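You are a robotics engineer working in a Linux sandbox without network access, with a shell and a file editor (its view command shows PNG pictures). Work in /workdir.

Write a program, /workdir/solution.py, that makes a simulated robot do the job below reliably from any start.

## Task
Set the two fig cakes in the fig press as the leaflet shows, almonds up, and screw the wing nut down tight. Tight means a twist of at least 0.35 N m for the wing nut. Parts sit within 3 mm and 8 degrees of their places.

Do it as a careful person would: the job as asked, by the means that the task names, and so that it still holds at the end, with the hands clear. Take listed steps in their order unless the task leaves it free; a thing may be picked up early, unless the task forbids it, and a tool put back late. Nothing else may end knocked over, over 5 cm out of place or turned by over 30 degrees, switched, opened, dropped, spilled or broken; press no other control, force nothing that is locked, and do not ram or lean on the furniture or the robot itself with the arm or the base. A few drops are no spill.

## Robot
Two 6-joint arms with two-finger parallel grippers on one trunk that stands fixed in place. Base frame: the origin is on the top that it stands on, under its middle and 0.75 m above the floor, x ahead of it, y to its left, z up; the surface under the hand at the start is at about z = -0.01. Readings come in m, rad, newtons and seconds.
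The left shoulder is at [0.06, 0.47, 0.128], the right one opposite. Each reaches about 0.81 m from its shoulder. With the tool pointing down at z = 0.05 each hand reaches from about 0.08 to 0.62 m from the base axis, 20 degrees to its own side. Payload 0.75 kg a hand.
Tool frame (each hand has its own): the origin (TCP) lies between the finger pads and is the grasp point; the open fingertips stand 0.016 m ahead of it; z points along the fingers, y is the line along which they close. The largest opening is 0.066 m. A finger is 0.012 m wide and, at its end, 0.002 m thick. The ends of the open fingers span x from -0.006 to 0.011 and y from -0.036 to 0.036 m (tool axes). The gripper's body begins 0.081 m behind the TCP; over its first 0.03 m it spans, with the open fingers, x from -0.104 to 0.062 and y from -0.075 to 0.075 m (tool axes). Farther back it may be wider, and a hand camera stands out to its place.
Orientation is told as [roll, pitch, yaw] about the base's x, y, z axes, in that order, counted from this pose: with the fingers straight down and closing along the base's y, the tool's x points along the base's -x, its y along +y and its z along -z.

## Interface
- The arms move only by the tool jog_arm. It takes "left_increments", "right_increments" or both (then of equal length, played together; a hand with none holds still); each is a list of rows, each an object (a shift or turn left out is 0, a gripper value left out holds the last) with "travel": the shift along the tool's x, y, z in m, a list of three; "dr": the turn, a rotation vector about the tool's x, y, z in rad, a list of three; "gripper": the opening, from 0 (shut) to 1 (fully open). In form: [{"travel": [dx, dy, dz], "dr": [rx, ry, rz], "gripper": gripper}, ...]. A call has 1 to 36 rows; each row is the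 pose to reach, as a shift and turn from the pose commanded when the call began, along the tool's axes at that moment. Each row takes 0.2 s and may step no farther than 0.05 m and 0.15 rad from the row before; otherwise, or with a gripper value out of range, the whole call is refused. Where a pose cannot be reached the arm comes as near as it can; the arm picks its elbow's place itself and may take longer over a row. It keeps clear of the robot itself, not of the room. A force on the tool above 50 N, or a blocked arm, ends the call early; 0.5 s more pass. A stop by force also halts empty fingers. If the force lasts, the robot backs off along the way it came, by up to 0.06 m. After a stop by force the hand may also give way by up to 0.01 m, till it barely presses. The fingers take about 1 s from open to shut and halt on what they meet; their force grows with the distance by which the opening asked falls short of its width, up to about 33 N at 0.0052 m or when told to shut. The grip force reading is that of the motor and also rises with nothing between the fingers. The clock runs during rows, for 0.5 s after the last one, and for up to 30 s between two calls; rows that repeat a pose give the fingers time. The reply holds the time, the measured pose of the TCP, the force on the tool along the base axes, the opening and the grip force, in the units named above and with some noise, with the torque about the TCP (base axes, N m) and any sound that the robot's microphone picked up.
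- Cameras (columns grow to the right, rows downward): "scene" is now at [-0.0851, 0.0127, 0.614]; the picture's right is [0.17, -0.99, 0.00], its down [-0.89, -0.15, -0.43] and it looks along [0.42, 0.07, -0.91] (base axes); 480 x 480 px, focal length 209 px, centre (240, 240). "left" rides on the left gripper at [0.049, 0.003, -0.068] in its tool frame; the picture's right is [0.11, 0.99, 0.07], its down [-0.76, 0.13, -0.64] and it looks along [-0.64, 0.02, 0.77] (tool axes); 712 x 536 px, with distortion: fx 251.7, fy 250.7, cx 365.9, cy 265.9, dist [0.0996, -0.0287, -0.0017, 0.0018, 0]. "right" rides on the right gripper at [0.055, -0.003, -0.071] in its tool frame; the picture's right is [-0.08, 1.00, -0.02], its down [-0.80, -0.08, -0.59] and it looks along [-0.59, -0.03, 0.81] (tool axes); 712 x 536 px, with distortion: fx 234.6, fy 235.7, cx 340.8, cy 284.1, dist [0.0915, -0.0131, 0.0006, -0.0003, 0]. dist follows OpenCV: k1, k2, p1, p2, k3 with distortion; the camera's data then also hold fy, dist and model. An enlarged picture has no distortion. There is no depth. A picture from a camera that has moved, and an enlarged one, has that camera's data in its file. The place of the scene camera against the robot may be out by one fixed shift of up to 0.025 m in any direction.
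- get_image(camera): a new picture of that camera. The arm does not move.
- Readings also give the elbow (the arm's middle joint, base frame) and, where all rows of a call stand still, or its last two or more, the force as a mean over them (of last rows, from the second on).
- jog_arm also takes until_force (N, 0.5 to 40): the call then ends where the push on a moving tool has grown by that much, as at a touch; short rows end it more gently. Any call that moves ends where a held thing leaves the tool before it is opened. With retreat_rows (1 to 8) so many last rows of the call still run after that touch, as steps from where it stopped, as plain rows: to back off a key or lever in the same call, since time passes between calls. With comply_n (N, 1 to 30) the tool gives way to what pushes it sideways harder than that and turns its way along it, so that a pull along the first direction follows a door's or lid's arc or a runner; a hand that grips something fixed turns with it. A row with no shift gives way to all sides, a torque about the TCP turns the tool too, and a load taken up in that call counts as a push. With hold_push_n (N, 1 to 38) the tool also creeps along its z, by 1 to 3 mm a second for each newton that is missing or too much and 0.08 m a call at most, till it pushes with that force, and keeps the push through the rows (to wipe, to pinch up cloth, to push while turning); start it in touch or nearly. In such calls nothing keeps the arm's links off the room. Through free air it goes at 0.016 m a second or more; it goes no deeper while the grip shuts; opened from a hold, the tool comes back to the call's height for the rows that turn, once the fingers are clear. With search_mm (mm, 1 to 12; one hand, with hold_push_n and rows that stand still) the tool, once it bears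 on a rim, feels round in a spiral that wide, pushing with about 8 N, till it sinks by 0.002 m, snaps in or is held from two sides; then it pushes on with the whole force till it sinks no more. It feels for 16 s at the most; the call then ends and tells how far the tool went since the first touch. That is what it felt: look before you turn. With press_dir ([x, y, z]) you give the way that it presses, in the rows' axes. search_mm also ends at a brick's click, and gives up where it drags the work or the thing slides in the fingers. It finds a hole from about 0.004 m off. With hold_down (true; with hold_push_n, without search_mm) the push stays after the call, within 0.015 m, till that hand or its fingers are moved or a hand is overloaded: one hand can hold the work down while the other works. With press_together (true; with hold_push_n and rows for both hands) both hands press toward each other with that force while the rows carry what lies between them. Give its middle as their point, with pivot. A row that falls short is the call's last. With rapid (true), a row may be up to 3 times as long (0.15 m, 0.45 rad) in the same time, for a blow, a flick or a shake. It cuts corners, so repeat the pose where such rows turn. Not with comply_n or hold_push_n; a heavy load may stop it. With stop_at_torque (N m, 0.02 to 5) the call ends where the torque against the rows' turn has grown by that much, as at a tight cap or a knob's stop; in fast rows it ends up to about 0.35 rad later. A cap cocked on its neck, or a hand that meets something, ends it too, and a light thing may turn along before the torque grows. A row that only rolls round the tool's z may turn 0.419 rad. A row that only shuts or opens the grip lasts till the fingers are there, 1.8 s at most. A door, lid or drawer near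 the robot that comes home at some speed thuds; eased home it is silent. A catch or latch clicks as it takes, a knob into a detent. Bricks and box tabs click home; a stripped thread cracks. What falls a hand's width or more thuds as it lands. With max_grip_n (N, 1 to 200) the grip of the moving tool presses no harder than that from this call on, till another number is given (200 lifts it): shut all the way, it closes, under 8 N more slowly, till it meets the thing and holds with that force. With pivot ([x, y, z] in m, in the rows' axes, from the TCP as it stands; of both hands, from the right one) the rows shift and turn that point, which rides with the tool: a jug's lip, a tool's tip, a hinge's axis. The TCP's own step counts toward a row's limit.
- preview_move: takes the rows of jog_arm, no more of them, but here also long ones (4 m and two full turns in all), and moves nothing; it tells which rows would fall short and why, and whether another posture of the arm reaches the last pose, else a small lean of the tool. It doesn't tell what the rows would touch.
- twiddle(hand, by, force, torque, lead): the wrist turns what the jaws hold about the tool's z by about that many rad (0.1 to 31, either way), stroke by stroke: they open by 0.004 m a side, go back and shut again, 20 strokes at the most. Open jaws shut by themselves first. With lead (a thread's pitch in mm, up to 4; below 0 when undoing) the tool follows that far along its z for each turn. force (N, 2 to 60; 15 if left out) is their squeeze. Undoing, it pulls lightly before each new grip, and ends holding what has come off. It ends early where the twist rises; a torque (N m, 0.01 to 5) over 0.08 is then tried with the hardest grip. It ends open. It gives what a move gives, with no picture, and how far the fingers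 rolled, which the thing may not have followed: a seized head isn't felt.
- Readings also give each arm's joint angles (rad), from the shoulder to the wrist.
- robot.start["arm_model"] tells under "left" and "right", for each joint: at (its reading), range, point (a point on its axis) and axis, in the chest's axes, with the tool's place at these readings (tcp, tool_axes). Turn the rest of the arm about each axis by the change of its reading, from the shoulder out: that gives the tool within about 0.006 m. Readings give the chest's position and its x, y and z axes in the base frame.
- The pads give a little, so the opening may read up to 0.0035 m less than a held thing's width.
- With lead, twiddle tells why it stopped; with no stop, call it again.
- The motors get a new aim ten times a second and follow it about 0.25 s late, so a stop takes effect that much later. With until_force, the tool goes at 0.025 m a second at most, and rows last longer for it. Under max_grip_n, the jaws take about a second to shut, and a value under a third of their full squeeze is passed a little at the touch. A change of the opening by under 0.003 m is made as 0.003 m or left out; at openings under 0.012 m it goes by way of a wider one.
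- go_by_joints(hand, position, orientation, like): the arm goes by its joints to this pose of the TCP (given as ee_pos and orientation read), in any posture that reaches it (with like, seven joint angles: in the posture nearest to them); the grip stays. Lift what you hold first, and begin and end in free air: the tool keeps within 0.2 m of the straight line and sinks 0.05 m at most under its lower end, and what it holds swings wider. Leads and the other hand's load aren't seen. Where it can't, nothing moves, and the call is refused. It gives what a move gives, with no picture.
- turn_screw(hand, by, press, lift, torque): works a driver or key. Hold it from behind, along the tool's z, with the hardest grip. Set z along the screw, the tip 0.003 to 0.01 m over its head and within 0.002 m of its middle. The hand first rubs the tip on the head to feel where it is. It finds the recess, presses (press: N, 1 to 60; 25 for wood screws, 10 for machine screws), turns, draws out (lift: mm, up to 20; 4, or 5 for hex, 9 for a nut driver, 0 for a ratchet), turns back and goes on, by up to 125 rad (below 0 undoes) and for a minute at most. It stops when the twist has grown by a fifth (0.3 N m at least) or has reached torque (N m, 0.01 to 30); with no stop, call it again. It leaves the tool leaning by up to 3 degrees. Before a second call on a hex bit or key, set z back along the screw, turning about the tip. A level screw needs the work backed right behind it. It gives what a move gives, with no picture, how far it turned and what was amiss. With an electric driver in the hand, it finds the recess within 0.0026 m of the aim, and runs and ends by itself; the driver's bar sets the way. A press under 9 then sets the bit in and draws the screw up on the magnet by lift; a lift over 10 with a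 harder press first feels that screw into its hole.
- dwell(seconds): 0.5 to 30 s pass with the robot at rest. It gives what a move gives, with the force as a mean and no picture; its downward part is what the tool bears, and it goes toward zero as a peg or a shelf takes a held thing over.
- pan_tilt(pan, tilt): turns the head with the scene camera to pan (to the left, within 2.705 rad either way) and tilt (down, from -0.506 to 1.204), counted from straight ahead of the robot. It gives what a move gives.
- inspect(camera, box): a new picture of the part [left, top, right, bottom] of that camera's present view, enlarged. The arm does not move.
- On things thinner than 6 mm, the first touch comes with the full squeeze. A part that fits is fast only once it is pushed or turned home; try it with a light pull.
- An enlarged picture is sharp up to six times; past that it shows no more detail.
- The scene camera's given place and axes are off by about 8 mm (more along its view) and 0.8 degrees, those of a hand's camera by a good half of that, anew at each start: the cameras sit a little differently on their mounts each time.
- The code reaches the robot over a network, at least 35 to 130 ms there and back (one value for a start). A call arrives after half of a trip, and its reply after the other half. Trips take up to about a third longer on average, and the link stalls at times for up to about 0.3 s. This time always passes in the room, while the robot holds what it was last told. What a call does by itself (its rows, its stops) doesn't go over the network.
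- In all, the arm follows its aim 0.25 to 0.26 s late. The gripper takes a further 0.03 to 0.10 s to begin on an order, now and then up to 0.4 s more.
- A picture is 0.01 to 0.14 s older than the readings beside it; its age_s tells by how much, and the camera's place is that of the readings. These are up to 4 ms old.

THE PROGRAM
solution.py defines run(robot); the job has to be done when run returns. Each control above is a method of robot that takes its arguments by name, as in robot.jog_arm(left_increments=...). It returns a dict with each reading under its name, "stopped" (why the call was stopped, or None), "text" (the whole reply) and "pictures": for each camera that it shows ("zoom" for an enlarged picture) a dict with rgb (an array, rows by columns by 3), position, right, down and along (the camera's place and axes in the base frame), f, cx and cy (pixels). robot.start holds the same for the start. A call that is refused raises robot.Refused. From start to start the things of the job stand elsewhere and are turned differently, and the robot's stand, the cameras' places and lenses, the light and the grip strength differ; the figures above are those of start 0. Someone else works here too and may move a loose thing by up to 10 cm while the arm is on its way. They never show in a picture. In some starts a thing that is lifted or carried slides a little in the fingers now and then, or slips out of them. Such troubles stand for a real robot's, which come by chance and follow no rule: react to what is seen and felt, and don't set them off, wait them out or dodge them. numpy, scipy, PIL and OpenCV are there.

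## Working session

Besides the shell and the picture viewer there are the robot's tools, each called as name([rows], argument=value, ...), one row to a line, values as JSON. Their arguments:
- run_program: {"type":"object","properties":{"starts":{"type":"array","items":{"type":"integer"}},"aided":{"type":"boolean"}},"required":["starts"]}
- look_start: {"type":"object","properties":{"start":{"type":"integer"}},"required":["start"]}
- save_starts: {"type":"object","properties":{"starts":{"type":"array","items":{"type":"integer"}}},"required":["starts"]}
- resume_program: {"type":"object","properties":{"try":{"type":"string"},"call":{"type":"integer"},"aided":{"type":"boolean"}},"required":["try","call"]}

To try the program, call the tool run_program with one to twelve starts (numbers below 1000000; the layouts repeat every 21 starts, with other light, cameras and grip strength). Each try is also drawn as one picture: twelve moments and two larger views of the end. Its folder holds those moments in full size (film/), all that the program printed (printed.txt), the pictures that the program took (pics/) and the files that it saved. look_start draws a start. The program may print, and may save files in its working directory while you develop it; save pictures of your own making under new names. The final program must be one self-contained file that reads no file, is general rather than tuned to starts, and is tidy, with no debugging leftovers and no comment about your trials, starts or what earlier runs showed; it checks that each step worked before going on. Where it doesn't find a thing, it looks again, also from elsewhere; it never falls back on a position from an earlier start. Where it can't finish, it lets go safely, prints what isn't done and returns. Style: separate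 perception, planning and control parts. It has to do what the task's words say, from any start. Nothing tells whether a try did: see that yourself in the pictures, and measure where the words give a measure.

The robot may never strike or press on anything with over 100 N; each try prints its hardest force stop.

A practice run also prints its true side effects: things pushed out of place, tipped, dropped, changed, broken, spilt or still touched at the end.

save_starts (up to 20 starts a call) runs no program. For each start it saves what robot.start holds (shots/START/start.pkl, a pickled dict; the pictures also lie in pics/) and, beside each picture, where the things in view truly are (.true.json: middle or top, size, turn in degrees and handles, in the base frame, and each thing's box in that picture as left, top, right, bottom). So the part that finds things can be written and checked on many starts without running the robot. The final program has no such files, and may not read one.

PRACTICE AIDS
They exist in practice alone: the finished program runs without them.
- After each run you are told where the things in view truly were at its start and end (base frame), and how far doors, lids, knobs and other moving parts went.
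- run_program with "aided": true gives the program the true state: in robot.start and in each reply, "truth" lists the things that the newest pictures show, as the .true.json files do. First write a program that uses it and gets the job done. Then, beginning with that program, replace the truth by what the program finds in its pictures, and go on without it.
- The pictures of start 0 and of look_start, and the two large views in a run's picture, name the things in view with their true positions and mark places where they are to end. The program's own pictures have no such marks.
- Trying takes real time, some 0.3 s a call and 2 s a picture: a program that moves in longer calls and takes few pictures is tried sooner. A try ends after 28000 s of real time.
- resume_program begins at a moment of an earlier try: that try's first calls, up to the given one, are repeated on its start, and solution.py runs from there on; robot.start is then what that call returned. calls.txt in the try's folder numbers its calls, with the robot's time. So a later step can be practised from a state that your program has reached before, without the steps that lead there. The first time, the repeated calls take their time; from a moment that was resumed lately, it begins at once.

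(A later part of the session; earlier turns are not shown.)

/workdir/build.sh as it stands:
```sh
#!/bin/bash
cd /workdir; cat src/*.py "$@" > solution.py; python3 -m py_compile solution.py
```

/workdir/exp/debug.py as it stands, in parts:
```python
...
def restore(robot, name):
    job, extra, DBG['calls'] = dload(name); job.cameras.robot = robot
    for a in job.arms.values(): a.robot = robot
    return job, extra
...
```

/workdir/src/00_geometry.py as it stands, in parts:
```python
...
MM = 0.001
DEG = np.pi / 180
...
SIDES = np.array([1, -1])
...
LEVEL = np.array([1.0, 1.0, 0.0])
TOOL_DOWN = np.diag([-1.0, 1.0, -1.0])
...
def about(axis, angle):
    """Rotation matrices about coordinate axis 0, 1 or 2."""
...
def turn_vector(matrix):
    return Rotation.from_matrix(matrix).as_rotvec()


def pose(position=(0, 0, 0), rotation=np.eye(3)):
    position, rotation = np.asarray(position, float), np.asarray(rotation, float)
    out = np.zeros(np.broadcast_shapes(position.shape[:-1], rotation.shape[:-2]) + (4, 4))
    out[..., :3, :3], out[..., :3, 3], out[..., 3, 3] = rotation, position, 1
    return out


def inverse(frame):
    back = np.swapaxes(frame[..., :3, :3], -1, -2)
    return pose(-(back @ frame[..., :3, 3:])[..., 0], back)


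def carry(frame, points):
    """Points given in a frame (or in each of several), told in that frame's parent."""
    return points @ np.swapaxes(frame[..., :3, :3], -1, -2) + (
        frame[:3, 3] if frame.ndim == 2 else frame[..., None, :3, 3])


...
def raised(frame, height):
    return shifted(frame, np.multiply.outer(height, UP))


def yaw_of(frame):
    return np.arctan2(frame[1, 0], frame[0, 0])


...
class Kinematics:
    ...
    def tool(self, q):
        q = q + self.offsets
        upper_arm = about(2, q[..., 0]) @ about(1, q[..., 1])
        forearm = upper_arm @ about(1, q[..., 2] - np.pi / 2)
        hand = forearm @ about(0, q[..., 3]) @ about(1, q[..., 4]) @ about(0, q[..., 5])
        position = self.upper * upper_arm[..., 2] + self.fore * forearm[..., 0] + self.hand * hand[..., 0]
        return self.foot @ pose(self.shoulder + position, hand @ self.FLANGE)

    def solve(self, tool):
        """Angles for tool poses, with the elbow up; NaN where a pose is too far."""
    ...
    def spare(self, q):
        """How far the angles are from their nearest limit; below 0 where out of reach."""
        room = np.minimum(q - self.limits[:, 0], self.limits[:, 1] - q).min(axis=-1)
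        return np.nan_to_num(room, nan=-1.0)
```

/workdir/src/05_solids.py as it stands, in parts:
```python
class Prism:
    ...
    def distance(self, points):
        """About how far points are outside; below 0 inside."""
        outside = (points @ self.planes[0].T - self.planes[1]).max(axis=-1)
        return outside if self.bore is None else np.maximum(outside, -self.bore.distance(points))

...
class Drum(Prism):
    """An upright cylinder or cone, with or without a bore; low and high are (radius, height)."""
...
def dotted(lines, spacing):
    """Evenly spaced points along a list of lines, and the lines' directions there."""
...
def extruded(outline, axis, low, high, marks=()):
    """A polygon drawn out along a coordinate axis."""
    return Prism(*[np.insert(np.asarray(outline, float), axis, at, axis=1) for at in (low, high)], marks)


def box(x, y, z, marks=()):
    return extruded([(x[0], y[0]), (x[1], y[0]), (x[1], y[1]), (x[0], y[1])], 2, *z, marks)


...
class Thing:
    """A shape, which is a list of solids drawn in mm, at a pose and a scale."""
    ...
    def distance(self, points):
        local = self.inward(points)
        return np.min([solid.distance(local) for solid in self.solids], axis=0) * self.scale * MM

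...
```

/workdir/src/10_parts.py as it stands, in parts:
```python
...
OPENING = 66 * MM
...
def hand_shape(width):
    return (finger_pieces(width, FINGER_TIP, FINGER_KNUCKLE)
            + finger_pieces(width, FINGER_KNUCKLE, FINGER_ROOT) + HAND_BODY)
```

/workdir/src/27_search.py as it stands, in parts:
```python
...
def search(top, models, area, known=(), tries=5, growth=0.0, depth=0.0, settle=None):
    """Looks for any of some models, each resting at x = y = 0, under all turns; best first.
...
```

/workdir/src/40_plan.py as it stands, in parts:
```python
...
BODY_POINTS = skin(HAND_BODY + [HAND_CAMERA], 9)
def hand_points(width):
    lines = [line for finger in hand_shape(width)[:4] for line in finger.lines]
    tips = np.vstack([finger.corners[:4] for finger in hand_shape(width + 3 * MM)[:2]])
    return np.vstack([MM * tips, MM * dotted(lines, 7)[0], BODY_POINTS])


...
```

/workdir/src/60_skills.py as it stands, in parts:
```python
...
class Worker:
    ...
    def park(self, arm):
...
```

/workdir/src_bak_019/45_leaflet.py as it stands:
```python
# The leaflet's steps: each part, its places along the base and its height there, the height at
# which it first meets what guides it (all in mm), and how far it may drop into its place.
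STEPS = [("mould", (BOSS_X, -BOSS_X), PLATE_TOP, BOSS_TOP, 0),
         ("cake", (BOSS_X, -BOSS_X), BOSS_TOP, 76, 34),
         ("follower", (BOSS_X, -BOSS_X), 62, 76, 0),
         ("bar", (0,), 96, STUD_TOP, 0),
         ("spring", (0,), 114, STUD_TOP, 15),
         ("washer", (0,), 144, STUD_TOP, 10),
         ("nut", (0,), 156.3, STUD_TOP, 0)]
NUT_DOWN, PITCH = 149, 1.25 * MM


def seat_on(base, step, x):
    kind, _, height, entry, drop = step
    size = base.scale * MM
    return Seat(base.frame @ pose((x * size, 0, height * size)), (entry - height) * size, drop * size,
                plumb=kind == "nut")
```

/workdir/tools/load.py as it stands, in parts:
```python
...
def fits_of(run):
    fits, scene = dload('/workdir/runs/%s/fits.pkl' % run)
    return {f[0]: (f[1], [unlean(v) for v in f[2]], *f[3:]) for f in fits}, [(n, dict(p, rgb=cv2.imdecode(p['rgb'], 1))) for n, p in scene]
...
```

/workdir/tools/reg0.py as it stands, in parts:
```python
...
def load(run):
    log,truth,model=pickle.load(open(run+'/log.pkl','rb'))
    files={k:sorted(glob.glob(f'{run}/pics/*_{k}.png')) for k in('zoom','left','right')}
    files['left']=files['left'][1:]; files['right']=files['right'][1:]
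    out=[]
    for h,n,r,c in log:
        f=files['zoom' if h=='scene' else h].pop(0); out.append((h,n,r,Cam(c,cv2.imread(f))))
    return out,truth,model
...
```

```bash
cd /workdir && cat src/10_parts.py src/30_world.py src/45_leaflet.py
```

```text
# ======================================================================================
# The things of the job, drawn in mm at their nominal size, each with its foot at z = 0
# ======================================================================================

def mirrored(outline):
    return [np.array(outline) * (side, 1) for side in SIDES]


def oval(x, z, long, short):
    angles = np.arange(16) * np.pi / 8
    return np.column_stack([x + long * np.cos(angles), short * np.sin(angles), np.full(16, z)])


def leaflet_frame(left, right, low, high):
    slope = np.array([0, np.sin(28 * DEG), np.cos(28 * DEG)])
    return loop([(x, -0.2, 0) + up * slope
                 for x, up in ((left, low), (right, low), (right, high), (left, high))])


def boss(x):
    return [Drum((25.7, PLATE_TOP), (25.7, BOSS_TOP - 1.4), x=x, foot_shows=False),
            Drum((25.7, BOSS_TOP - 1.4), (24.6, BOSS_TOP), x=x, foot_shows=False)]


PLATE_TOP, BOSS_TOP, BOSS_X, STUD_TOP = 28, 34, 70, 167.5
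CAKE_WIDTH, CAKE_TOP, ALMOND_RING = 50, 26.2, 13.5
STUD_TIP = [Drum((4, 148), (4, STUD_TOP - 3), foot_shows=False),
            Drum((4, STUD_TOP - 3), (2.7, STUD_TOP), foot_shows=False)]
ALMONDS = [line for axes in about(2, np.arange(5) * 72 * DEG)
           for line in loop(oval(ALMOND_RING, CAKE_TOP + 0.6, 5.8, 3.4) @ axes.T)]

PEGS = [Drum((3, 8), (3, 24)), Drum((4, 8), (4, 22), x=65)]

SHAPES = {
    "base": [box((-124.2, 124.2), (-54.4, 54.4), (0, PLATE_TOP - 2)), *boss(BOSS_X), *boss(-BOSS_X),
             Drum((11.1, PLATE_TOP), (11.1, 31), foot_shows=False),
             Drum((3.8, 31), (3.9, 148), foot_shows=False), *STUD_TIP],
    "mould": [Drum((29.4, 0), (29.4, 48), bore=27)],
    "cake": [Drum((25, 0), (25, 24)), Drum((25, 24), (23, CAKE_TOP), foot_shows=False, marks=ALMONDS)],
    "follower": [Drum((25.5, 0), (25.5, 17)), box((-15, 15), (-10.5, 10.5), (17, 34)),
                 *[extruded(cheek, 0, -15, 15) for cheek in mirrored(
                     [(10.4, 17), (19.9, 17), (19.9, 44.5), (18.4, 46), (11.9, 46), (10.4, 44.5)])]],
    "bar": [box((-100, 100), (-10, 10), (0, 18), loop(oval(0, 18, 4.7, 4.7)) + loop(oval(0, 0, 4.7, 4.7)))],
    "spring": [Drum((8.7, 0), (8.7, 30), bore=4.7)],
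    "washer": [Drum((13, 0), (13, 5), bore=4.5)],
    "nut": [Drum((10.3, 0), (9, 14.7), bore=4.3),
            *[extruded(wing, 1, -1.65, 1.65) for wing in mirrored(
                [(8, 3.2), (19.2, 5.5), (27, 16.7), (24.5, 26), (15.8, 26), (8, 11.3)])]],
    "peg board": [box((-100, 100), (-40, 40), (0, 8))],
    "fig board": [box((-85, 85), (-44.5, 44.5), (0, 10))],
    "leaflet": [extruded([(0, 0), (192, 0), (141.4, 266)], 0, -210, 210,
                         leaflet_frame(-203, 0, 8, 94) + leaflet_frame(23.5, 179, 12.7, 78)
                         + leaflet_frame(-102, 102, 94, 182))],
}

# The turn about its own z after which a thing looks the same again; 0 for round things.
PERIODS = {"base": np.pi, "mould": 0, "cake": 72 * DEG, "follower": np.pi, "bar": np.pi, "spring": 0,
           "washer": 0, "nut": np.pi, "peg board": np.pi, "fig board": np.pi, "leaflet": 2 * np.pi}


def finger_pieces(width, first, second):
    """Both fingers between two cuts, each given as x from, x to, inner y, outer y and z."""
    def cut(side, x0, x1, inner, outer, z):
        return [(x, side * (width / MM / 2 + y), z)
                for x, y in ((x0, inner), (x1, inner), (x1, outer), (x0, outer))]

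    return [Prism(cut(side, *first), cut(side, *second)) for side in SIDES]


OPENING = 66 * MM
FINGER_TIP, FINGER_KNUCKLE, FINGER_ROOT = (
    (-1.3, 8.7, 0, 0.2, 16), (-18.2, 17.6, 4.6, 23.6, -31), (-30, 33, 7.8, 25.5, -64))
HAND_BODY = [box((-36, 20), (-74, 74), (-100, -64)), box((-108, -36), (-25, 25), (-135, -81)),
             Drum((42, -230), (42, -100))]
HAND_CAMERA = box((40, 64), (-12, 12), (-95, -64))


def hand_shape(width):
    return (finger_pieces(width, FINGER_TIP, FINGER_KNUCKLE)
            + finger_pieces(width, FINGER_KNUCKLE, FINGER_ROOT) + HAND_BODY)


# ======================================================================================
# Perception: what stands where
# ======================================================================================

# Turns (axis, angle) that take a part from upright to the other ways in which it can lie.
RESTS = {"mould": [(0, 90)], "cake": [(0, 90), (0, 180)], "bar": [(0, 90)], "spring": [(0, 90)],
         "follower": [(0, 101), (1, 110), (0, 90), (1, 90), (0, 180)], "nut": [(0, 95), (0, 123)]}

# The order in which parts are looked for, and how high over the table they are kept (mm).
STORED_AT = {"bar": 0, "mould": 0, "cake": 10, "follower": 0, "nut": 8, "washer": 20, "spring": 8}
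COUNTS = {"bar": 1, "mould": 2, "cake": 2, "follower": 2, "nut": 1, "washer": 1, "spring": 1}
BOARDS = {"fig board": ["cake"], "peg board": ["spring", "washer", "nut"]}
SCALES = (0.93, 0.98, 1.03, 1.08)


def rests(kind):
    return [np.eye(3)] + [about(axis, angle * DEG) for axis, angle in RESTS.get(kind, ())]


def robot_fixtures():
    """The robot's own parts that stand on the table."""
    foot = [box((-160, 106), (-110, 110), (-10, 2)), Drum((108, 0), (108, 22)), Drum((80, 0), (80, 95)),
            Drum((58, 0), (58, 170)), box((-160, 0), (-55, 55), (0, 75))]
    mast = [Drum((52, -10), (52, 50)), extruded([(35, 0), (-130, 600), (-200, 600), (-35, 0)], 1, -35, 35)]
    return [Thing("robot", foot, pose((0.06, y, 0))) for y in 0.47 * SIDES] + [Thing("robot", mast, pose())]


class World:
    """All that is known of the things on the table."""

    AREA = np.array([(-0.08, -0.55), (0.64, 0.6)])
    LEAFLET_AREA = np.array([(0.2, -0.6), (0.75, 0.7)])
    SEEN = 0.36

    def __init__(self, table):
        self.table, self.scale = table, 1.0
        self.fixed = robot_fixtures()
        self.loose = []
        self.press = []
        self.doubted = []
        self.ground = [thing.position for thing in self.fixed]

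    @property
    def things(self):
        return self.fixed + self.loose + self.press

    @property
    def base(self):
        return self.press[0]

    def resting(self, kind, rotation=np.eye(3), level=0.0, scale=None):
        """A thing at x = y = 0 whose lowest point is so many of its mm over the table."""
        thing = Thing(kind, SHAPES[kind], pose(rotation=rotation), scale or self.scale)
        lift = self.table + level * thing.scale * MM - thing.corners()[:, 2].min()
        return thing.at(raised(thing.frame, lift))

    def _of_unknown_size(self, kind, top, area):
        models = [self.resting(kind, scale=scale) for scale in SCALES]
        return search(top, models, area, self.things, growth=0.02)[0]

    def find_leaflet(self, whole_view):
        leaflet = self._of_unknown_size("leaflet", TopView([whole_view], 0.3), self.LEAFLET_AREA)
        if leaflet.quality > 0.3:
            self.fixed.append(leaflet)

    def find_base(self, top):
        base = self._of_unknown_size("base", top, self.AREA)
        if base.quality > self.SEEN:
            self.press, self.scale = [base], base.scale
            self.ground += list(base.corners())

    def survey(self, top):
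        """Takes in the first look over the table, at which the parts are still laid out."""
        for kind, level in STORED_AT.items():
            self._find_parts(top, [self.resting(kind, level=level)], COUNTS[kind])
        for kind, carries in BOARDS.items():
            parts = [thing for thing in self.loose if thing.kind in carries]
            middle = np.median([thing.position[:2] for thing in parts], axis=0) if parts else None
            board = self._of_unknown_size(kind, top, middle - 0.07 * SIDES[:, None] if parts else self.AREA)
            self.fixed.append(board)
            for spring in [thing for thing in parts if thing.kind == "spring"]:
                toward = pose(rotation=about(2, np.pi * (board.inward(spring.position)[0] < 0)))
                self.fixed.append(Thing("pegs", PEGS, board.frame @ toward, self.scale))

    def keep_what_stands(self, top):
        """Follows the press, and forgets the loose parts that are no longer seen where they were."""
        whole = self._assembly()
        model = whole.at(pose(whole.position * UP))
        found = max(self._seen_again(top, whole, ()),
                    *search(top, [model], whole.position[:2] - 0.13 * SIDES[:, None], tries=1),
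                    key=lambda thing: thing.quality)
        if found.quality < 0.3:
            raise Trouble("the press is not seen")
        spin = wrap(yaw_of(found.frame) - yaw_of(whole.frame), np.pi)
        self.move_press(whole.at(pose(found.position, about(2, spin) @ whole.frame[:3, :3])))
        self.ground += list(self.base.corners())
        self.loose = [thing for thing in self.loose if self._seen_again(top, thing, self.things).quality > 0.33]

    def find_strays(self, top, held=()):
        """Searches for the missing parts, however they may lie."""
        for kind in STORED_AT:
            self._find_parts(top, [self.resting(kind, rotation) for rotation in rests(kind)],
                             self.missing(held).count(kind), self._settled)

    def missing(self, held=()):
        """The kinds of the parts whose place is not known, one entry for each part."""
        known = [thing.kind for thing in (*self.things, *held)]
        return [kind for kind, count in COUNTS.items() for _ in range(count - known.count(kind))]

    def doubt(self, thing):
        """Forgets a part that a closer look did not bear out; the second time, for good."""
        self.loose.remove(thing)
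        self.doubted.append(thing)

    def _is_mirage(self, thing):
        return sum(other.kind == thing.kind and np.linalg.norm(other.middle() - thing.middle()) < 8 * MM
                   and abs(tilt_of(other.frame) - tilt_of(thing.frame)) < 0.3 for other in self.doubted) > 1

    @staticmethod
    def _seen_again(top, thing, others):
        doubt = np.vstack([freedom(level=1.5 * MM, yaw=1 * DEG), along_sight(thing, top.frame, 2 * MM)])
        return fit(thing, views_of(thing, top.views), doubt, others, points=250)

    def _assembly(self):
        """The base and all that is on it, but for the nut's wings, as one thing."""
        solids = []
        for thing in self.press:
            x, _, z = self.base.inward(thing.middle()) - thing.inward(thing.middle())
            solids += [solid.moved(x, z) for solid in thing.solids[:1 if thing.kind == "nut" else None]]
        return replace(self.base, solids=solids)

    def _settled(self, thing, eye):
        """A thing that seems to lie on the table, moved toward the eye onto the slab that it lies on."""
        sight = eye - thing.middle()
        for slab in [self.base] + [board for board in self.fixed if board.kind in BOARDS]:
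            thickness = slab.solids[0].corners[:, 2].max()
            moved_up = thing.at(shifted(thing.frame, sight * thickness * slab.scale * MM / sight[2]))
            if slab.solids[0].distance(slab.inward(moved_up.middle()) * LEVEL + UP) < 0:
                return moved_up
        return thing

    def _find_parts(self, top, models, count, settle=None):
        tries = count + (7 if settle else 3)
        for thing in search(top, models, self.AREA, self.things, tries, depth=4 * MM, settle=settle) if count else ():
            taken = any(overlap(thing, other) or in_line(thing, other, top.frame[:3, 3]) for other in self.loose)
            if count and thing.quality > self.SEEN and not taken and not self._is_mirage(thing):
                self.loose.append(thing)
                self.ground += list(thing.corners())
                count -= 1

    def move_press(self, base):
        """Takes in a new pose of the base, which carries all that is on it."""
        step = base.frame @ inverse(self.base.frame)
        for thing in self.press:
            thing.frame = step @ thing.frame


def overhead(kin, point):
    """An upright tool pose at a point, with the camera on the side away from the shoulder."""
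    return pose(point, about(2, np.arctan2(*(point - kin.shoulder)[1::-1])) @ TOOL_DOWN)


def lookout(kin, bearing, distance, spin, lean=0, roll=0):
    """A tool pose high over the table: its bearing from the shoulder toward the middle (degrees),
    its distance (m), and the tool's turn, lean and roll (degrees)."""
    side = np.sign(kin.shoulder[1])
    facing = about(2, -side * bearing * DEG)
    leaning = about(2, side * spin * DEG) @ about(0, side * roll * DEG) @ about(1, -lean * DEG)
    return pose(kin.shoulder * LEVEL + facing @ (distance, 0, 0.24), facing @ leaning @ TOOL_DOWN)


CALIBRATION_POSTURES = [(65, 0.3, 0, -20, 0), (75, 0.46, 0, 0, 0), (55, 0.42, 70, -10, -10),
                        (75, 0.36, 150, 0, 0), (60, 0.22, 60, 10, -15), (80, 0.25, -40, 20, 15),
                        (55, 0.34, -90, -20, 0), (70, 0.47, -160, -20, 0), (70, 0.5, -60, 5, 15)]
LOOKOUTS = [(42, 0.48, 30), (15, 0.38, 0), (70, 0.4, 40)]


@dataclass
class Place:
    """A place in the press: the part, its x on the base and its height there, the height at which
    the part first meets what guides it, and how far it may drop into the place (all in mm)."""

    kind: str
    x: float
    height: float
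    entry: float
    drop: float = 0

    def seat(self, base):
        size = base.scale * MM
        return Seat(base.frame @ pose((self.x * size, 0, self.height * size)),
                    (self.entry - self.height) * size, self.drop * size, plumb=self.kind == "nut")


# The places in the leaflet's order. The nut's is where its thread begins; it ends at NUT_DOWN.
PLACES = [*[Place("mould", x, PLATE_TOP, BOSS_TOP) for x in BOSS_X * SIDES],
          *[Place("cake", x, BOSS_TOP, 76, drop=34) for x in BOSS_X * SIDES],
          *[Place("follower", x, 62, 76) for x in BOSS_X * SIDES],
          Place("bar", 0, 96, STUD_TOP), Place("spring", 0, 114, STUD_TOP, drop=15),
          Place("washer", 0, 144, STUD_TOP, drop=10), Place("nut", 0, 156.3, STUD_TOP)]
NUT_DOWN, PITCH = 149, 1.25 * MM


def choose_part(world, kind, seat):
    """The loose part for a seat: one that has stuck over it, or else the one on its side."""
    side = np.sign(seat.frame[1, 3] - world.base.position[1])
    parts = [thing for thing in world.loose if thing.kind == kind]
    if not parts:
        raise Trouble(f"no {kind} was found")
    return max(parts, key=lambda thing: (np.linalg.norm((thing.middle() - seat.frame[:3, 3])[:2]) < 0.06,
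                                         side * thing.position[1]))
```

```bash
cd /workdir && cat > exp/p2.py <<'E'

def main(robot):
    import re
    job, _ = restore(robot, '/workdir/runs/027_start13/ck_352.pkl')
    rng = np.random.default_rng(0); out = []
    job.park(job.arms['left'])
    for i in range(2400):
        hand = 'left' if i % 4 else 'right'
        arm = job.arms[hand]; side = np.sign(arm.told.shoulder[1])
        begin = inverse(arm.told.tool(arm.aim))
        if i % 3:
            b, r = -side * rng.uniform(0, 130) * DEG, rng.uniform(0.09, 0.24)
            p = arm.told.shoulder * LEVEL + (r * np.cos(b), r * np.sin(b), 0)
        else:
            b, r = side * rng.uniform(-30, 120) * DEG, rng.uniform(0.04, 0.2)
            p = np.array((r * np.cos(b), r * np.sin(b), 0))
        lean = rng.choice([0, rng.uniform(-45, 45)])
        t = pose(p, about(2, rng.uniform(-np.pi, np.pi)) @ about(1, lean * DEG) @ TOOL_DOWN)
        zs = np.concatenate([[0.22, 0.18], np.arange(0.16, 0.0, -0.005)])
        tools = raised(t, zs)
        if arm.told.spare(arm.told.solve(tools)).min() < 0.05: continue
        rows = [{"travel": s[:3, 3].tolist(), "dr": turn_vector(s[:3, :3]).tolist()} for s in begin @ tools]
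        try: text = robot.r.preview_move(**{hand + '_increments': rows})['text']
        except robot.Refused as e: text = 'REFUSED ' + str(e)
        out.append((hand, t, zs, text))
    pickle.dump(out, open('prev.pkl', 'wb'))
E
./build.sh exp/debug.py exp/p2.py
```

```text
(no output)
```

resume_program(try="027_start13", call=352)

```text
start 13: the program ran to its end; ended at 503 s after 2156 calls; force stops 0; side effects: none; picture: runs/029_start13/film.png
truly, at the start (base frame, m): press base middle [0.255, 0.1, 0.076], turned -83.0 degrees; steel mould middle [0.192, -0.233, 0.016], turned -108.0 degrees; fig cake middle [0.292, 0.374, 0.016], turned 83.0 degrees; wooden follower middle [0.206, -0.122, 0.015], turned -100.0 degrees; steel mould middle [0.188, 0.318, 0.016], turned -81.0 degrees; fig cake middle [0.326, 0.305, 0.016], turned -92.0 degrees; wooden follower middle [0.104, 0.338, 0.015], turned -15.0 degrees; press bar middle [0.385, -0.089, 0.001], turned -114.0 degrees; press spring middle [0.12, -0.101, 0.015], turned 14.0 degrees; brass washer middle [0.105, -0.165, 0.014], turned 94.0 degrees; wing nut middle [0.073, -0.224, 0.013], turned 68.0 degrees; stoneware crock middle [0.517, -0.367, 0.062], turned -104.0 degrees; leaflet middle [0.543, 0.382, 0.131], turned -79.0 degrees; fig board middle [0.312, 0.342, -0.003], turned -88.0 degrees
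truly, at the end (base frame, m): press base middle [0.255, 0.1, 0.076], turned -83.0 degrees; steel mould middle [0.263, 0.03, 0.044], turned 64.0 degrees; fig cake middle [0.248, 0.17, 0.04], turned -178.0 degrees; wooden follower middle [0.206, -0.122, 0.015], turned -100.0 degrees; steel mould middle [0.247, 0.17, 0.044], turned 15.0 degrees; fig cake middle [0.262, 0.031, 0.04], turned -107.0 degrees; wooden follower middle [0.104, 0.338, 0.015], turned -15.0 degrees; press bar middle [0.385, -0.089, 0.001], turned -114.0 degrees; press spring middle [0.12, -0.101, 0.015], turned 14.0 degrees; brass washer middle [0.105, -0.165, 0.014], turned 94.0 degrees; wing nut middle [0.073, -0.224, 0.013], turned 68.0 degrees; fig board middle [0.312, 0.342, -0.003], turned -88.0 degrees; leaflet middle [0.543, 0.382, 0.131], turned -79.0 degrees; stoneware crock middle [0.517, -0.367, 0.062], turned -104.0 degrees
 354  end t=371 cpu=7
```

```bash
cd /workdir && OMP_NUM_THREADS=1 python3 - <<'E'
import pickle,re,collections
o=pickle.load(open('runs/029_start13/prev.pkl','rb'))
print(len(o))
c=collections.Counter(re.sub(r'[-\d.]+(, [-\d.]+)*','#',t)[:200] for *_,t in o)
for k,v in c.most_common(12): print(v,k.replace('\n',' | '))
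for *_,t in [x for x in o if 'every' not in x[3]][:4]: print(t[:500])
E
```

```text
2154
820 every row is in reach
365 left hand would fall short: row # (row #: the arm would meet the robot's body; short by # m and # rad; no clear posture reaches the last pose from here)
332 left hand would fall short: row # (row #: the arm would meet the robot's body; short by # m and # rad; no clear posture reaches the last pose from here; it does with the tool turned by [#] rad about t
132 left hand would fall short: row # (row #: joint # at its end (# is at the shoulder); short by # m and # rad; another posture of the arm reaches the last pose)
115 right hand would fall short: row # (row #: the arm would meet the robot's body; short by # m and # rad; no clear posture reaches the last pose from here; it does with the tool turned by [#] rad about 
114 right hand would fall short: row # (row #: the arm would meet the robot's body; short by # m and # rad; no clear posture reaches the last pose from here)
84 left hand would fall short: row # (row #: joint # at its end (# is at the shoulder); short by # m and # rad; no clear posture reaches the last pose from here)
62 left hand would fall short: row # (row #: joint # at its end (# is at the shoulder); short by # m and # rad; no clear posture reaches the last pose from here; it does with the tool turned by [#] rad a
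48 right hand would fall short: row # (row #: joint # at its end (# is at the shoulder); short by # m and # rad; another posture of the arm reaches the last pose)
37 right hand would fall short: row # (row #: joint # at its end (# is at the shoulder); short by # m and # rad; no clear posture reaches the last pose from here)
26 right hand would fall short: row # (row #: joint # at its end (# is at the shoulder); short by # m and # rad; no clear posture reaches the last pose from here; it does with the tool turned by [#] rad 
13 left hand would fall short: row # (row #: the arm would meet the robot's body; short by # m and # rad; another posture of the arm reaches the last pose)
right hand would fall short: row 10, 11, 12, 13, 14, 15, 16, 17, 18, 19, 20, 21, 22, 23, 24, 25, 26, 27, 28, 29, 30, 31, 32, 33, 34 (row 10: the arm would meet the robot's body; short by 0.004 m and 0.0 rad; no clear posture reaches the last pose from here; it does with the tool turned by [0.209, -0.489, 0.0] rad about the base axes)
left hand would fall short: row 15, 16, 17, 18, 19, 20, 21, 22, 23, 24, 25, 26, 27, 28, 29, 30, 31, 32, 33, 34 (row 15: the arm would meet the robot's body; short by 0.006 m and 0.0 rad; no clear posture reaches the last pose from here)
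right hand would fall short: row 33, 34 (row 33: the arm would meet the robot's body; short by 0.003 m and 0.0 rad; no clear posture reaches the last pose from here; it does with the tool turned by [-0.227, 0.122, 0.0] rad about the base axes)
left hand would fall short: row 33, 34 (row 33: the arm would meet the robot's body; short by 0.008 m and 0.0 rad; no clear posture reaches the last pose from here; it does with the tool turned by [0.262, 0.0, 0.0] rad about the base axes)
```

```bash
cd /workdir && cat > tools/selfc.py <<'E'
exec(open('/workdir/tools/load.py').read())
import re
o=pickle.load(open('/workdir/runs/029_start13/prev.pkl','rb'))
D=[]
for hand,t,zs,text in o:
    if 'every' in text: D.append((hand,t,-1.0))
    elif 'meet' in text:
        row=int(re.search(r'\(row (\d+)',text).group(1)); short=float(re.search(r'short by ([\d.]+)',text).group(1))
        D.append((hand,t,1.0 if row==1 else (zs[row-1]+zs[row-2])/2))
foot=[d for d in D if np.linalg.norm(d[1][:2,3])>0.21]; mast=[d for d in D if np.linalg.norm(d[1][:2,3])<=0.21]
E
OMP_NUM_THREADS=1 python3 - <<'E'
exec(open('tools/selfc.py').read())
print(len(foot),len(mast),[sum(d[2]==v for d in foot) for v in (-1,1)],[sum(d[2]==v for d in mast) for v in (-1,1)])
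P=hand_points(OPENING)
im=np.full((900,1500,3),255,np.uint8)
for k,(S,ctr) in enumerate(((foot,None),(mast,(0,0)))):
    for hand,t,z in S:
        if z==1: continue
        pts=carry(raised(t,max(z,0.005)),P); c=ctr or (0.06,0.47*np.sign(t[1,3]))
        r=np.linalg.norm(pts[:,:2]-c,axis=1)
        u=(r*2500).astype(int); v=(850-pts[:,2]*2500).astype(int); ok=(u<700)&(v>0)&(v<900)
        im[v[ok],u[ok]+750*k]=(0,0,0)
    for x in range(0,300,50): cv2.line(im,(750*k+int(x*2.5),0),(750*k+int(x*2.5),900),(0,0,255),1); 
for z in range(0,350,50): cv2.line(im,(0,850-int(z*2.5)),(1500,850-int(z*2.5)),(0,0,255),1)
cv2.imwrite('pics/selfc.png',im)
E
```

```text
1241 522 [np.int64(532), np.int64(1)] [np.int64(288), np.int64(36)]
```

View /workdir/pics/selfc.png

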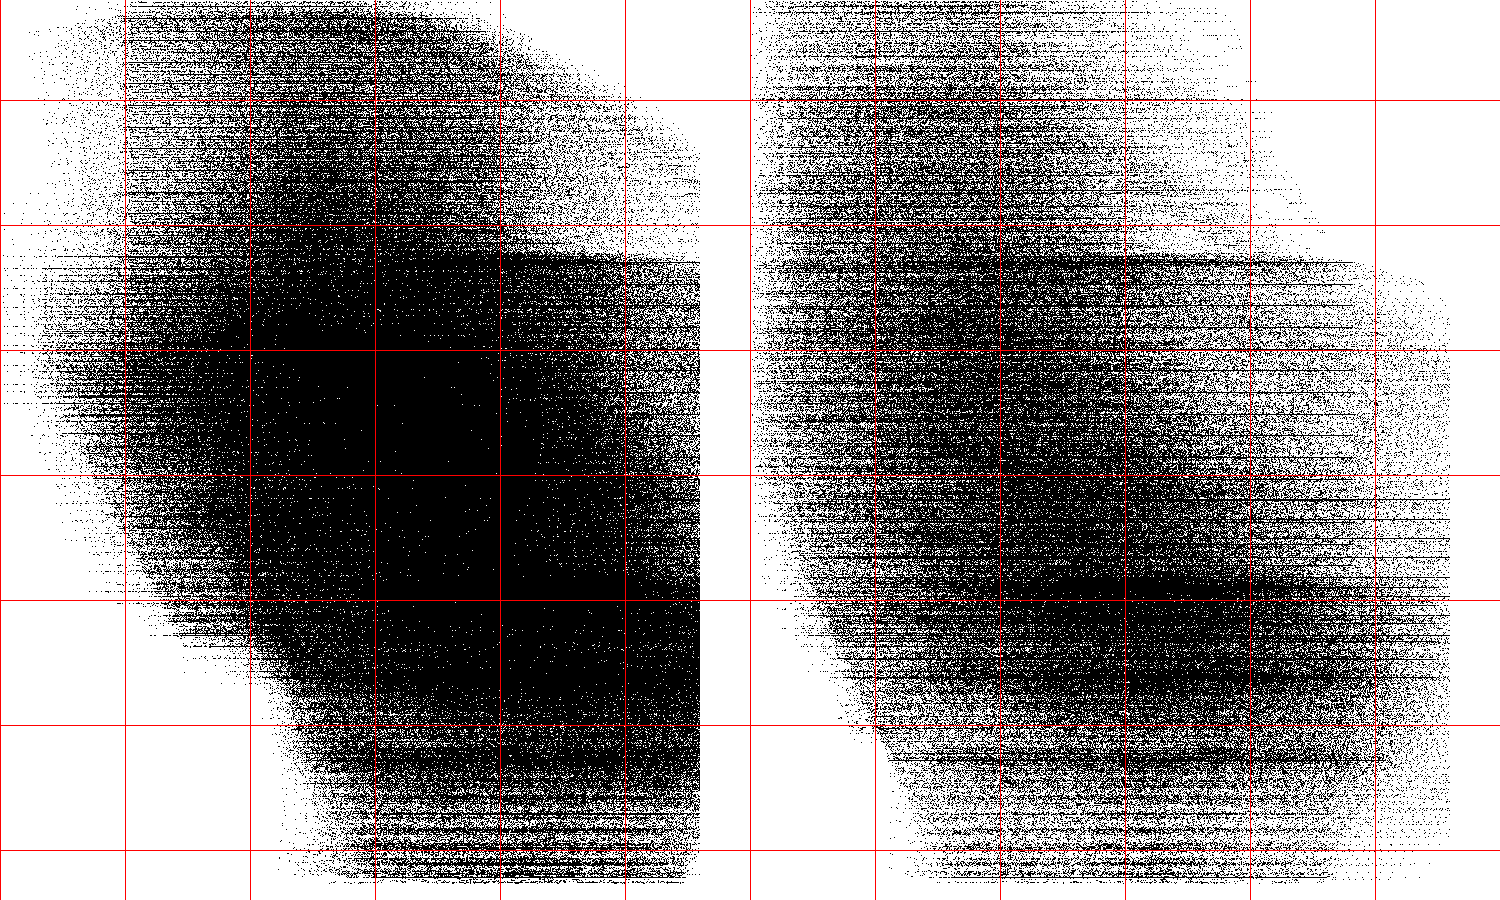

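```bash
cd /workdir && OMP_NUM_THREADS=1 python3 - <<'E'
exec(open('tools/selfc.py').read())
im=np.full((1100,1500,3),255,np.uint8)
for k,(S,ctr) in enumerate(((foot,None),(mast,(0,0)))):
    for hand,t,z in S:
        up=t[2,2]<-0.999
        c=np.array(ctr or (0.06,0.47*np.sign(t[1,3]))); d=t[:2,3]-c; r=np.linalg.norm(d)
        if not up: continue
        col=(0,160,0) if z==-1 else (0,0,0) if z==1 else tuple(int(x) for x in cv2.applyColorMap(np.uint8([[np.clip(z/0.16*255,0,255)]]),cv2.COLORMAP_JET)[0,0])
        cv2.circle(im,(750*k+int(r*2500),int(450-np.clip(z,0,0.17)*2500)),3,col,-1)
        cv2.circle(im,(750*k+int(abs(d[1])*1500*1.3)+50,int(900-d[0]*1500*1.3)),3 if z==-1 else 5,col,-1 if z!=-1 else 1)
    for x in range(0,300,50): cv2.line(im,(750*k+int(x*2.5),0),(750*k+int(x*2.5),450),(200,200,200),1); cv2.line(im,(750*k+50+int(x*1.95),460),(750*k+50+int(x*1.95),1100),(200,200,200),1)
for z in range(0,200,50): cv2.line(im,(0,450-int(z*2.5)),(1500,450-int(z*2.5)),(200,200,200),1)
for z in range(-100,250,50): cv2.line(im,(0,900-int(z*1.95)),(1500,900-int(z*1.95)),(200,200,200) if z else (0,0,0),1)
cv2.imwrite('pics/selfc2.png',im)
E
```

```text
(no output)
```

View /workdir/pics/selfc2.png

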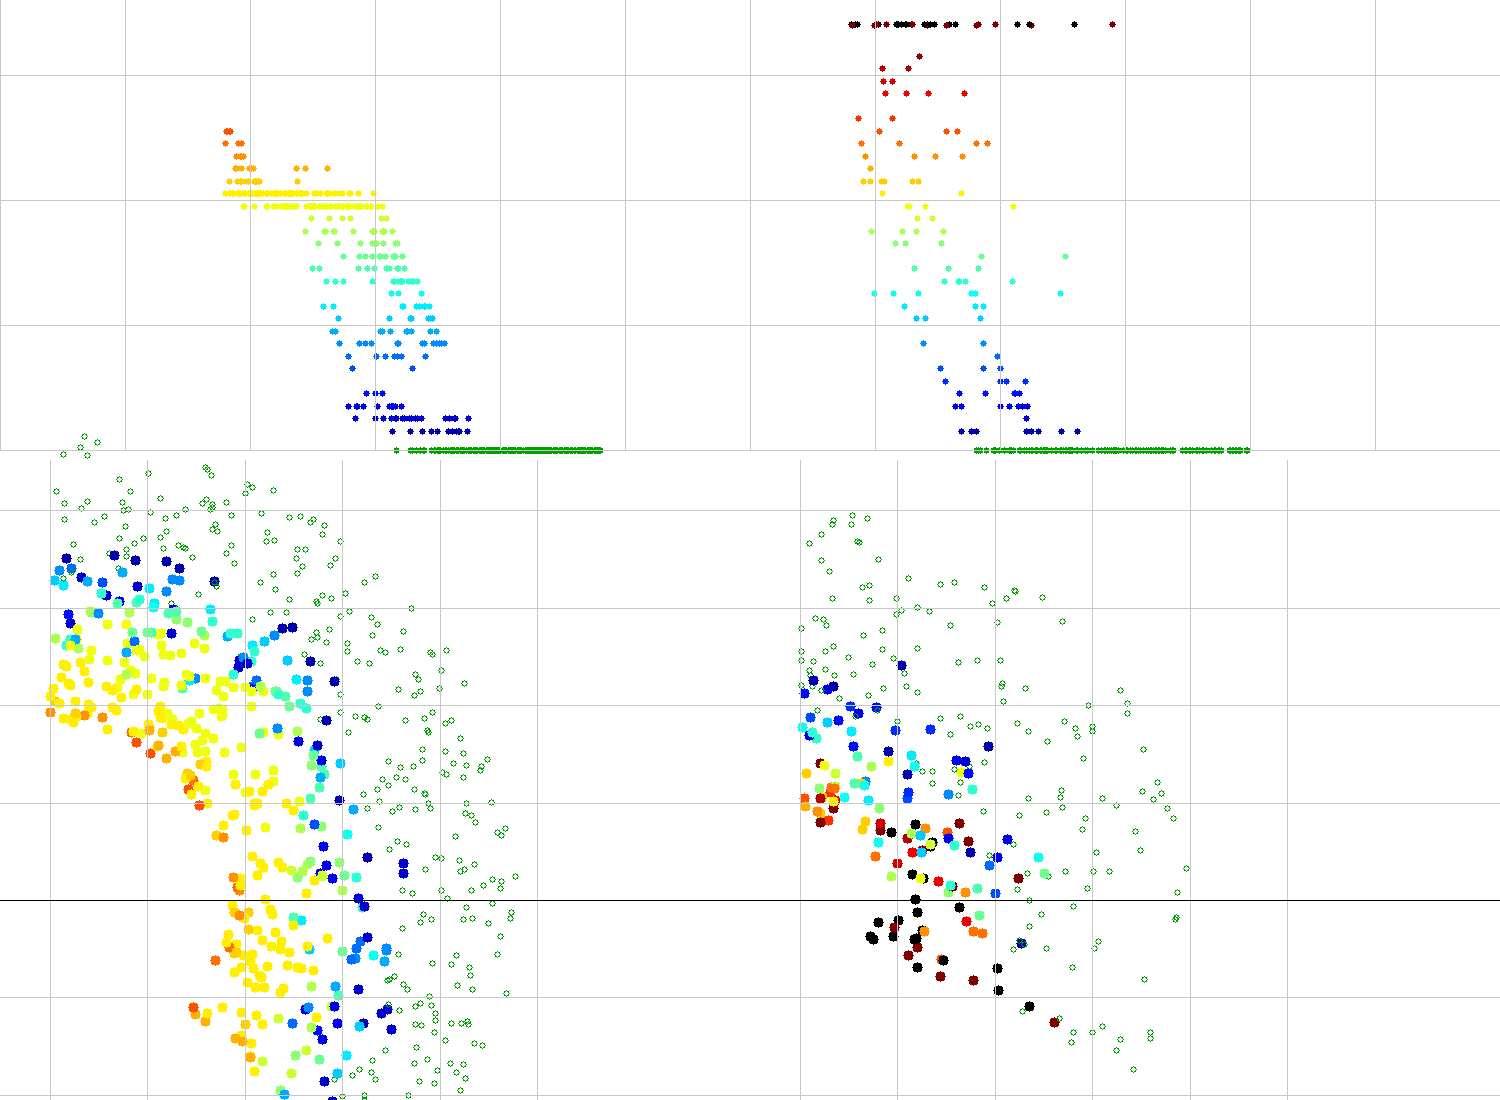

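```bash
cd /workdir && cat src/05_solids.py | sed -n 1,152p; OMP_NUM_THREADS=1 python3 - <<'E'
exec(open('tools/selfc.py').read())
P=MM*dotted([l for f in hand_shape(OPENING)[:4] for l in f.lines],8)[0]
print(len(P))
def dist(pts,c,R,H):
    r=np.linalg.norm(pts[...,:2]-c,axis=-1)-R; z=pts[...,2]-H
    return np.hypot(np.maximum(r,0),np.maximum(z,0))+np.minimum(np.maximum(r,z),0)
B=[(carry(raised(t,z),P)*(1,np.sign(t[1,3]),1),t,z) for h,t,z in foot if 0.022<z<0.11]
pts=np.array([b[0] for b in B])
f=lambda p:(dist(pts,(0.06+p[3],0.47),p[0],p[1]).min(axis=1)-p[2])/MM
s=least_squares(f,[0.1,0.07,0.01,0],loss='soft_l1'); print(s.x/MM,np.percentile(f(s.x),[0,1,5,25,50,75,95,99,100]))
e=f(s.x)
ang=np.array([np.degrees(np.arctan2(0.47-abs(b[1][1,3]),b[1][0,3]-0.06)) for b in B])
for a in range(0,130,10): 
    k=(ang>=a)&(ang<a+10)&(np.array([b[2] for b in B])<0.085); print(a,k.sum(),np.percentile(e[k],[0,25,50,75,100]))
E
```

```text
class Prism:
    """A convex solid between two polygons with matching corners; marks are lines drawn on it."""

    bore = None

    def __init__(self, first, second, marks=()):
        first, second = np.asarray(first, float), np.asarray(second, float)
        self.marks = list(marks)
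        self.corners = np.vstack([first, second])
        self.middle = self.corners.mean(axis=0)
        ahead = np.roll(np.arange(len(first)), -1)
        caps = [np.cross(cap, cap[ahead]).sum(axis=0) for cap in (first, second)]
        normals = unit(np.vstack([np.cross(first[ahead] - first, second - first)] + caps))
        anchors = np.vstack([first, first[0], second[0]])
        normals *= np.sign(np.sum(normals * (anchors - self.middle), axis=1, keepdims=True))
        self.planes = normals, np.sum(normals * anchors, axis=1)
        self.lines = [*zip(first, first[ahead]), *zip(second, second[ahead]), *zip(first, second)]

    def moved(self, x, z):
        return Prism(*np.split(self.corners + (x, 0, z), 2), [np.add(mark, (x, 0, z)) for mark in self.marks])

    def edges(self, eye, spacing):
        """Points along the solid's edges, hidden ones too, and the edges' directions there."""
        return dotted(self.lines + self.marks, spacing)

    def distance(self, points):
        """About how far points are outside; below 0 inside."""
        outside = (points @ self.planes[0].T - self.planes[1]).max(axis=-1)
        return outside if self.bore is None else np.maximum(outside, -self.bore.distance(points))

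    def span(self, points, eye, swell):
        """The shares of the way from each point to the eye where it enters and leaves the solid."""
        gap = self.planes[1] + swell - points @ self.planes[0].T
        rate = (eye - points) @ self.planes[0].T + 1e-12
        share = gap / rate
        return np.where(rate < 0, share, 0).max(axis=1), np.where(rate > 0, share, 1).min(axis=1)

    def hides(self, points, eye, swell):
        """Whether the solid, swollen a little, stands between each point and the eye."""
        enter, leave = self.span(points, eye, swell)
        inside = leave - enter
        if self.bore is not None:
            first, last = self.bore.span(points, eye, -swell)
            inside -= np.maximum(np.minimum(leave, last) - np.maximum(enter, first), 0)
        return inside > 1e-5


class Drum(Prism):
    """An upright cylinder or cone, with or without a bore; low and high are (radius, height)."""

    def __init__(self, low, high, bore=0.0, x=0.0, foot_shows=True, marks=()):
        self.low, self.high, self.x = low, high, x
        self.bore_radius, self.foot_shows = bore, foot_shows
        super().__init__(self._ring(*low, 24)[0], self._ring(*high, 24)[0], marks)
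        self.rings = [high] + [low] * foot_shows
        if bore:
            self.bore = Drum((1.01 * bore, -999), (1.01 * bore, 999), x=x)
            self.rings += [(bore, height) for _, height in self.rings]

    def moved(self, x, z):
        return Drum(np.add(self.low, (0, z)), np.add(self.high, (0, z)), self.bore_radius, self.x + x,
                    self.foot_shows, [np.add(mark, (x, 0, z)) for mark in self.marks])

    def _ring(self, radius, height, count):
        axes = about(2, np.arange(count) * 2 * np.pi / count)
        return radius * axes[..., 0] + (self.x, 0, height), axes[..., 1]

    def edges(self, eye, spacing):
        parts = [self._ring(r, z, max(int(2 * np.pi * r / spacing), 8)) for r, z in self.rings]
        (r0, z0), (r1, z1) = self.low, self.high
        ratio = (r0 + (r1 - r0) * (eye[2] - z0) / (z1 - z0)) / np.hypot(eye[0] - self.x, eye[1])
        sides = about(2, np.arctan2(eye[1], eye[0] - self.x) + np.arccos(np.clip(ratio, -1, 1)) * SIDES)
        flanks = [(r0 * side + (self.x, 0, z0), r1 * side + (self.x, 0, z1)) for side in sides[..., 0]]
        return joined(parts + [dotted(flanks * int(abs(ratio) < 1) + self.marks, spacing)])


def joined(parts):
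    return tuple(np.concatenate(column) for column in zip(*parts))


def dotted(lines, spacing):
    """Evenly spaced points along a list of lines, and the lines' directions there."""
    starts, ends = np.reshape(lines, (-1, 2, 3)).swapaxes(0, 1)
    reached = np.cumsum(np.linalg.norm(ends - starts, axis=1))
    marks = np.arange(spacing / 2, reached.max(initial=0), spacing)
    line = np.searchsorted(reached, marks)
    directions = unit(ends - starts)[line]
    return ends[line] - directions * (reached[line] - marks)[:, None], directions


def loop(points):
    return list(zip(points, np.roll(points, -1, axis=0)))


def extruded(outline, axis, low, high, marks=()):
    """A polygon drawn out along a coordinate axis."""
    return Prism(*[np.insert(np.asarray(outline, float), axis, at, axis=1) for at in (low, high)], marks)


def box(x, y, z, marks=()):
    return extruded([(x[0], y[0]), (x[1], y[0]), (x[1], y[1]), (x[0], y[1])], 2, *z, marks)


@dataclass(eq=False)
class Thing:
    """A shape, which is a list of solids drawn in mm, at a pose and a scale."""

    kind: str
    solids: list
    frame: np.ndarray
    scale: float = 1.0
    quality: float = 0.0

    @property
    def position(self):
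        return self.frame[:3, 3]

    def at(self, frame):
        return replace(self, frame=frame)

    def outward(self, points):
        return carry(self.frame, np.asarray(points, float) * (self.scale * MM))

    def inward(self, points):
        return carry(inverse(self.frame), points) / (self.scale * MM)

    def corners(self):
        return self.outward(np.vstack([solid.corners for solid in self.solids]))

    def middle(self):
        corners = np.vstack([solid.corners for solid in self.solids])
        return self.outward((corners.min(axis=0) + corners.max(axis=0)) / 2)

    def radius(self):
        return np.linalg.norm(self.corners() - self.middle(), axis=1).max()

    def distance(self, points):
        local = self.inward(points)
        return np.min([solid.distance(local) for solid in self.solids], axis=0) * self.scale * MM

    def hides(self, points, eye, swell=-0.15):
        points, eye = self.inward(points), self.inward(eye)
        return np.any([solid.hides(points, eye, swell) for solid in self.solids], axis=0)

    def outline(self, eye, spacing):
        """The points of its edges that an eye sees, spacing mm apart, and their directions."""
        points, tangents = joined([solid.edges(self.inward(eye), spacing) for solid in self.solids])
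        points = self.outward(points)
        seen = ~self.hides(points, eye)
        return points[seen], tangents[seen] @ self.frame[:3, :3].T


188
[149.4 120.6 -34.5  -1.5] [-10.   -8.   -4.6  -1.9   0.4   1.    6.4  34.   46.9]
0 26 [-6.4 -2.1  0.1  1.9 39. ]
10 23 [-5.8 -2.2 -0.8  1.2  4. ]
20 18 [-2.4 -0.3  0.2  2.  33.5]
30 20 [-1.5 -0.1  0.5  1.3 28.1]
40 20 [-3.7 -1.   0.2  1.2  6.6]
50 13 [-9.  -3.8  0.4  2.6 26.1]
60 15 [-7.  -5.8 -4.6 -3.1 46.7]
70 11 [-8.2 -5.5 -2.5 -0.3  7. ]
80 12 [-7.9 -3.8 -1.4 -0.5 42.7]
90 16 [-10.   -3.6  -0.1   1.7   4.4]
100 9 [-4.4 -0.5 -0.1  1.4 20.7]
110 11 [-2.2 -0.9 -0.3  2.8 15.3]
120 11 [-1.4 -1.1  0.1  9.5 30.5]
```

```bash
cd /workdir && OMP_NUM_THREADS=1 python3 - <<'E'
exec(open('tools/selfc.py').read())
P=hand_points(OPENING); print(len(P), len(BODY_POINTS))
def fx(R,H,r2,h2):
    foot = [box((-160, 106), (-110, 110), (-10, -8)), Drum((R, 0), (R, H)), Drum((58, 0), (58, 170)), box((-160, 0), (-55, 55), (0, 75))]
    mast = [Drum((r2, -10), (r2, h2)), extruded([(35, 0), (-130, 600), (-200, 600), (-35, 0)], 1, -35, 35)]
    return [Thing("robot", foot, pose((0.06, y, 0))) for y in 0.47 * SIDES] + [Thing("robot", mast, pose())]
F=fx(108,76,52,50)
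for name,S in (('foot',foot),('mast',mast)):
    b=np.array([min(f.distance(carry(raised(t,z),P)).min() for f in F) for h,t,z in S if 0<z<0.16])/MM
    ok=np.array([min(f.distance(carry(raised(t,0.005),P)).min() for f in F) for h,t,z in S if z<0])/MM
    bad=np.array([min(f.distance(carry(raised(t,0.16),P)).min() for f in F) for h,t,z in S if z>0.16])/MM
    print(name,np.percentile(b,[0,1,5,25,50,75,95,99,100]),'ok',np.percentile(ok,[0,1,5,25]),'bad',np.sort(bad)[-5:])
fits,_=fits_of('027_start11')
for n in (134,135,143,144,150,151): print(n, yaw_of(fits[n][-1].frame)/DEG, fits[n][-1].position/MM)
for n in (136,142,145,149): print('bar',n, yaw_of(fits[n][-1].frame)/DEG)
E
```

```text
1621 1398
foot [-32.5 -23.9 -16.9  -5.1   1.4   6.8  10.4  12.3  16.9] ok [-7.  -3.2  0.4 10. ] bad [-10.1  27.4]
mast [-21.6 -18.2 -15.6  -8.5  -3.1   0.1   6.4   9.3  13.5] ok [-16.  -11.3  -3.6  11.8] bad [-9.7 -7.7 -5.2 -4.7  1.8]
134 178.24570300940943 [157.7   0.7 136.3]
135 178.5838897241279 [157.8   0.8 136.3]
143 113.3636603714236 [155.5  -7.3 136. ]
144 113.36022425160975 [155.5  -7.3 136. ]
150 -135.05765380095434 [153.6 -10.5 135.9]
151 -135.05418067428346 [153.6 -10.5 135.9]
bar 136 81.04445400900325
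bar 142 78.59620630721645
bar 145 78.70053886996197
bar 149 78.20873716423742
```

```bash
cd /workdir && grep -l TRUTH runs/*/out.txt runs/*/printed.txt; cat exp/n1.py; for f in $(grep -l TRUTH runs/*/out.txt); do echo $f; grep -c TRUTH $f; done
```

```text
runs/016_start8/out.txt
runs/017_start8/out.txt
runs/019_start8/out.txt
runs/016_start8/printed.txt
runs/017_start8/printed.txt
runs/019_start8/printed.txt
def main(robot):
    job, (seat, tool) = restore(robot, '/workdir/runs/015_start8/ck_screw.pkl'); arm = [a for a in job.arms.values() if a.load][0]
    seat.frame = raised(seat.frame, 11.3 * .945 * MM); tool = raised(tool, 11.3 * .945 * MM - job.fall(arm, tool, replace(seat, frame=raised(seat.frame, -11.3 * .945 * MM))))
    arm.press_down(raised(tool, -1.5 * MM), 8 * MM); job.check(arm, job.let_go(arm), seat)
    t0 = job.tighten
    def t1(self, arm):
        nut_truth(robot, arm.hand)
        for job.TIGHT in (0.3, 0.45, 0.6, 0.8, 1.0, 1.3, 1.7):
            t0(arm); nut_truth(robot, arm.hand)
        return True
    Job.tighten = t1
    job.screw(); nut_truth(robot, arm.hand)
runs/016_start8/out.txt
4
runs/017_start8/out.txt
11
runs/019_start8/out.txt
9
```

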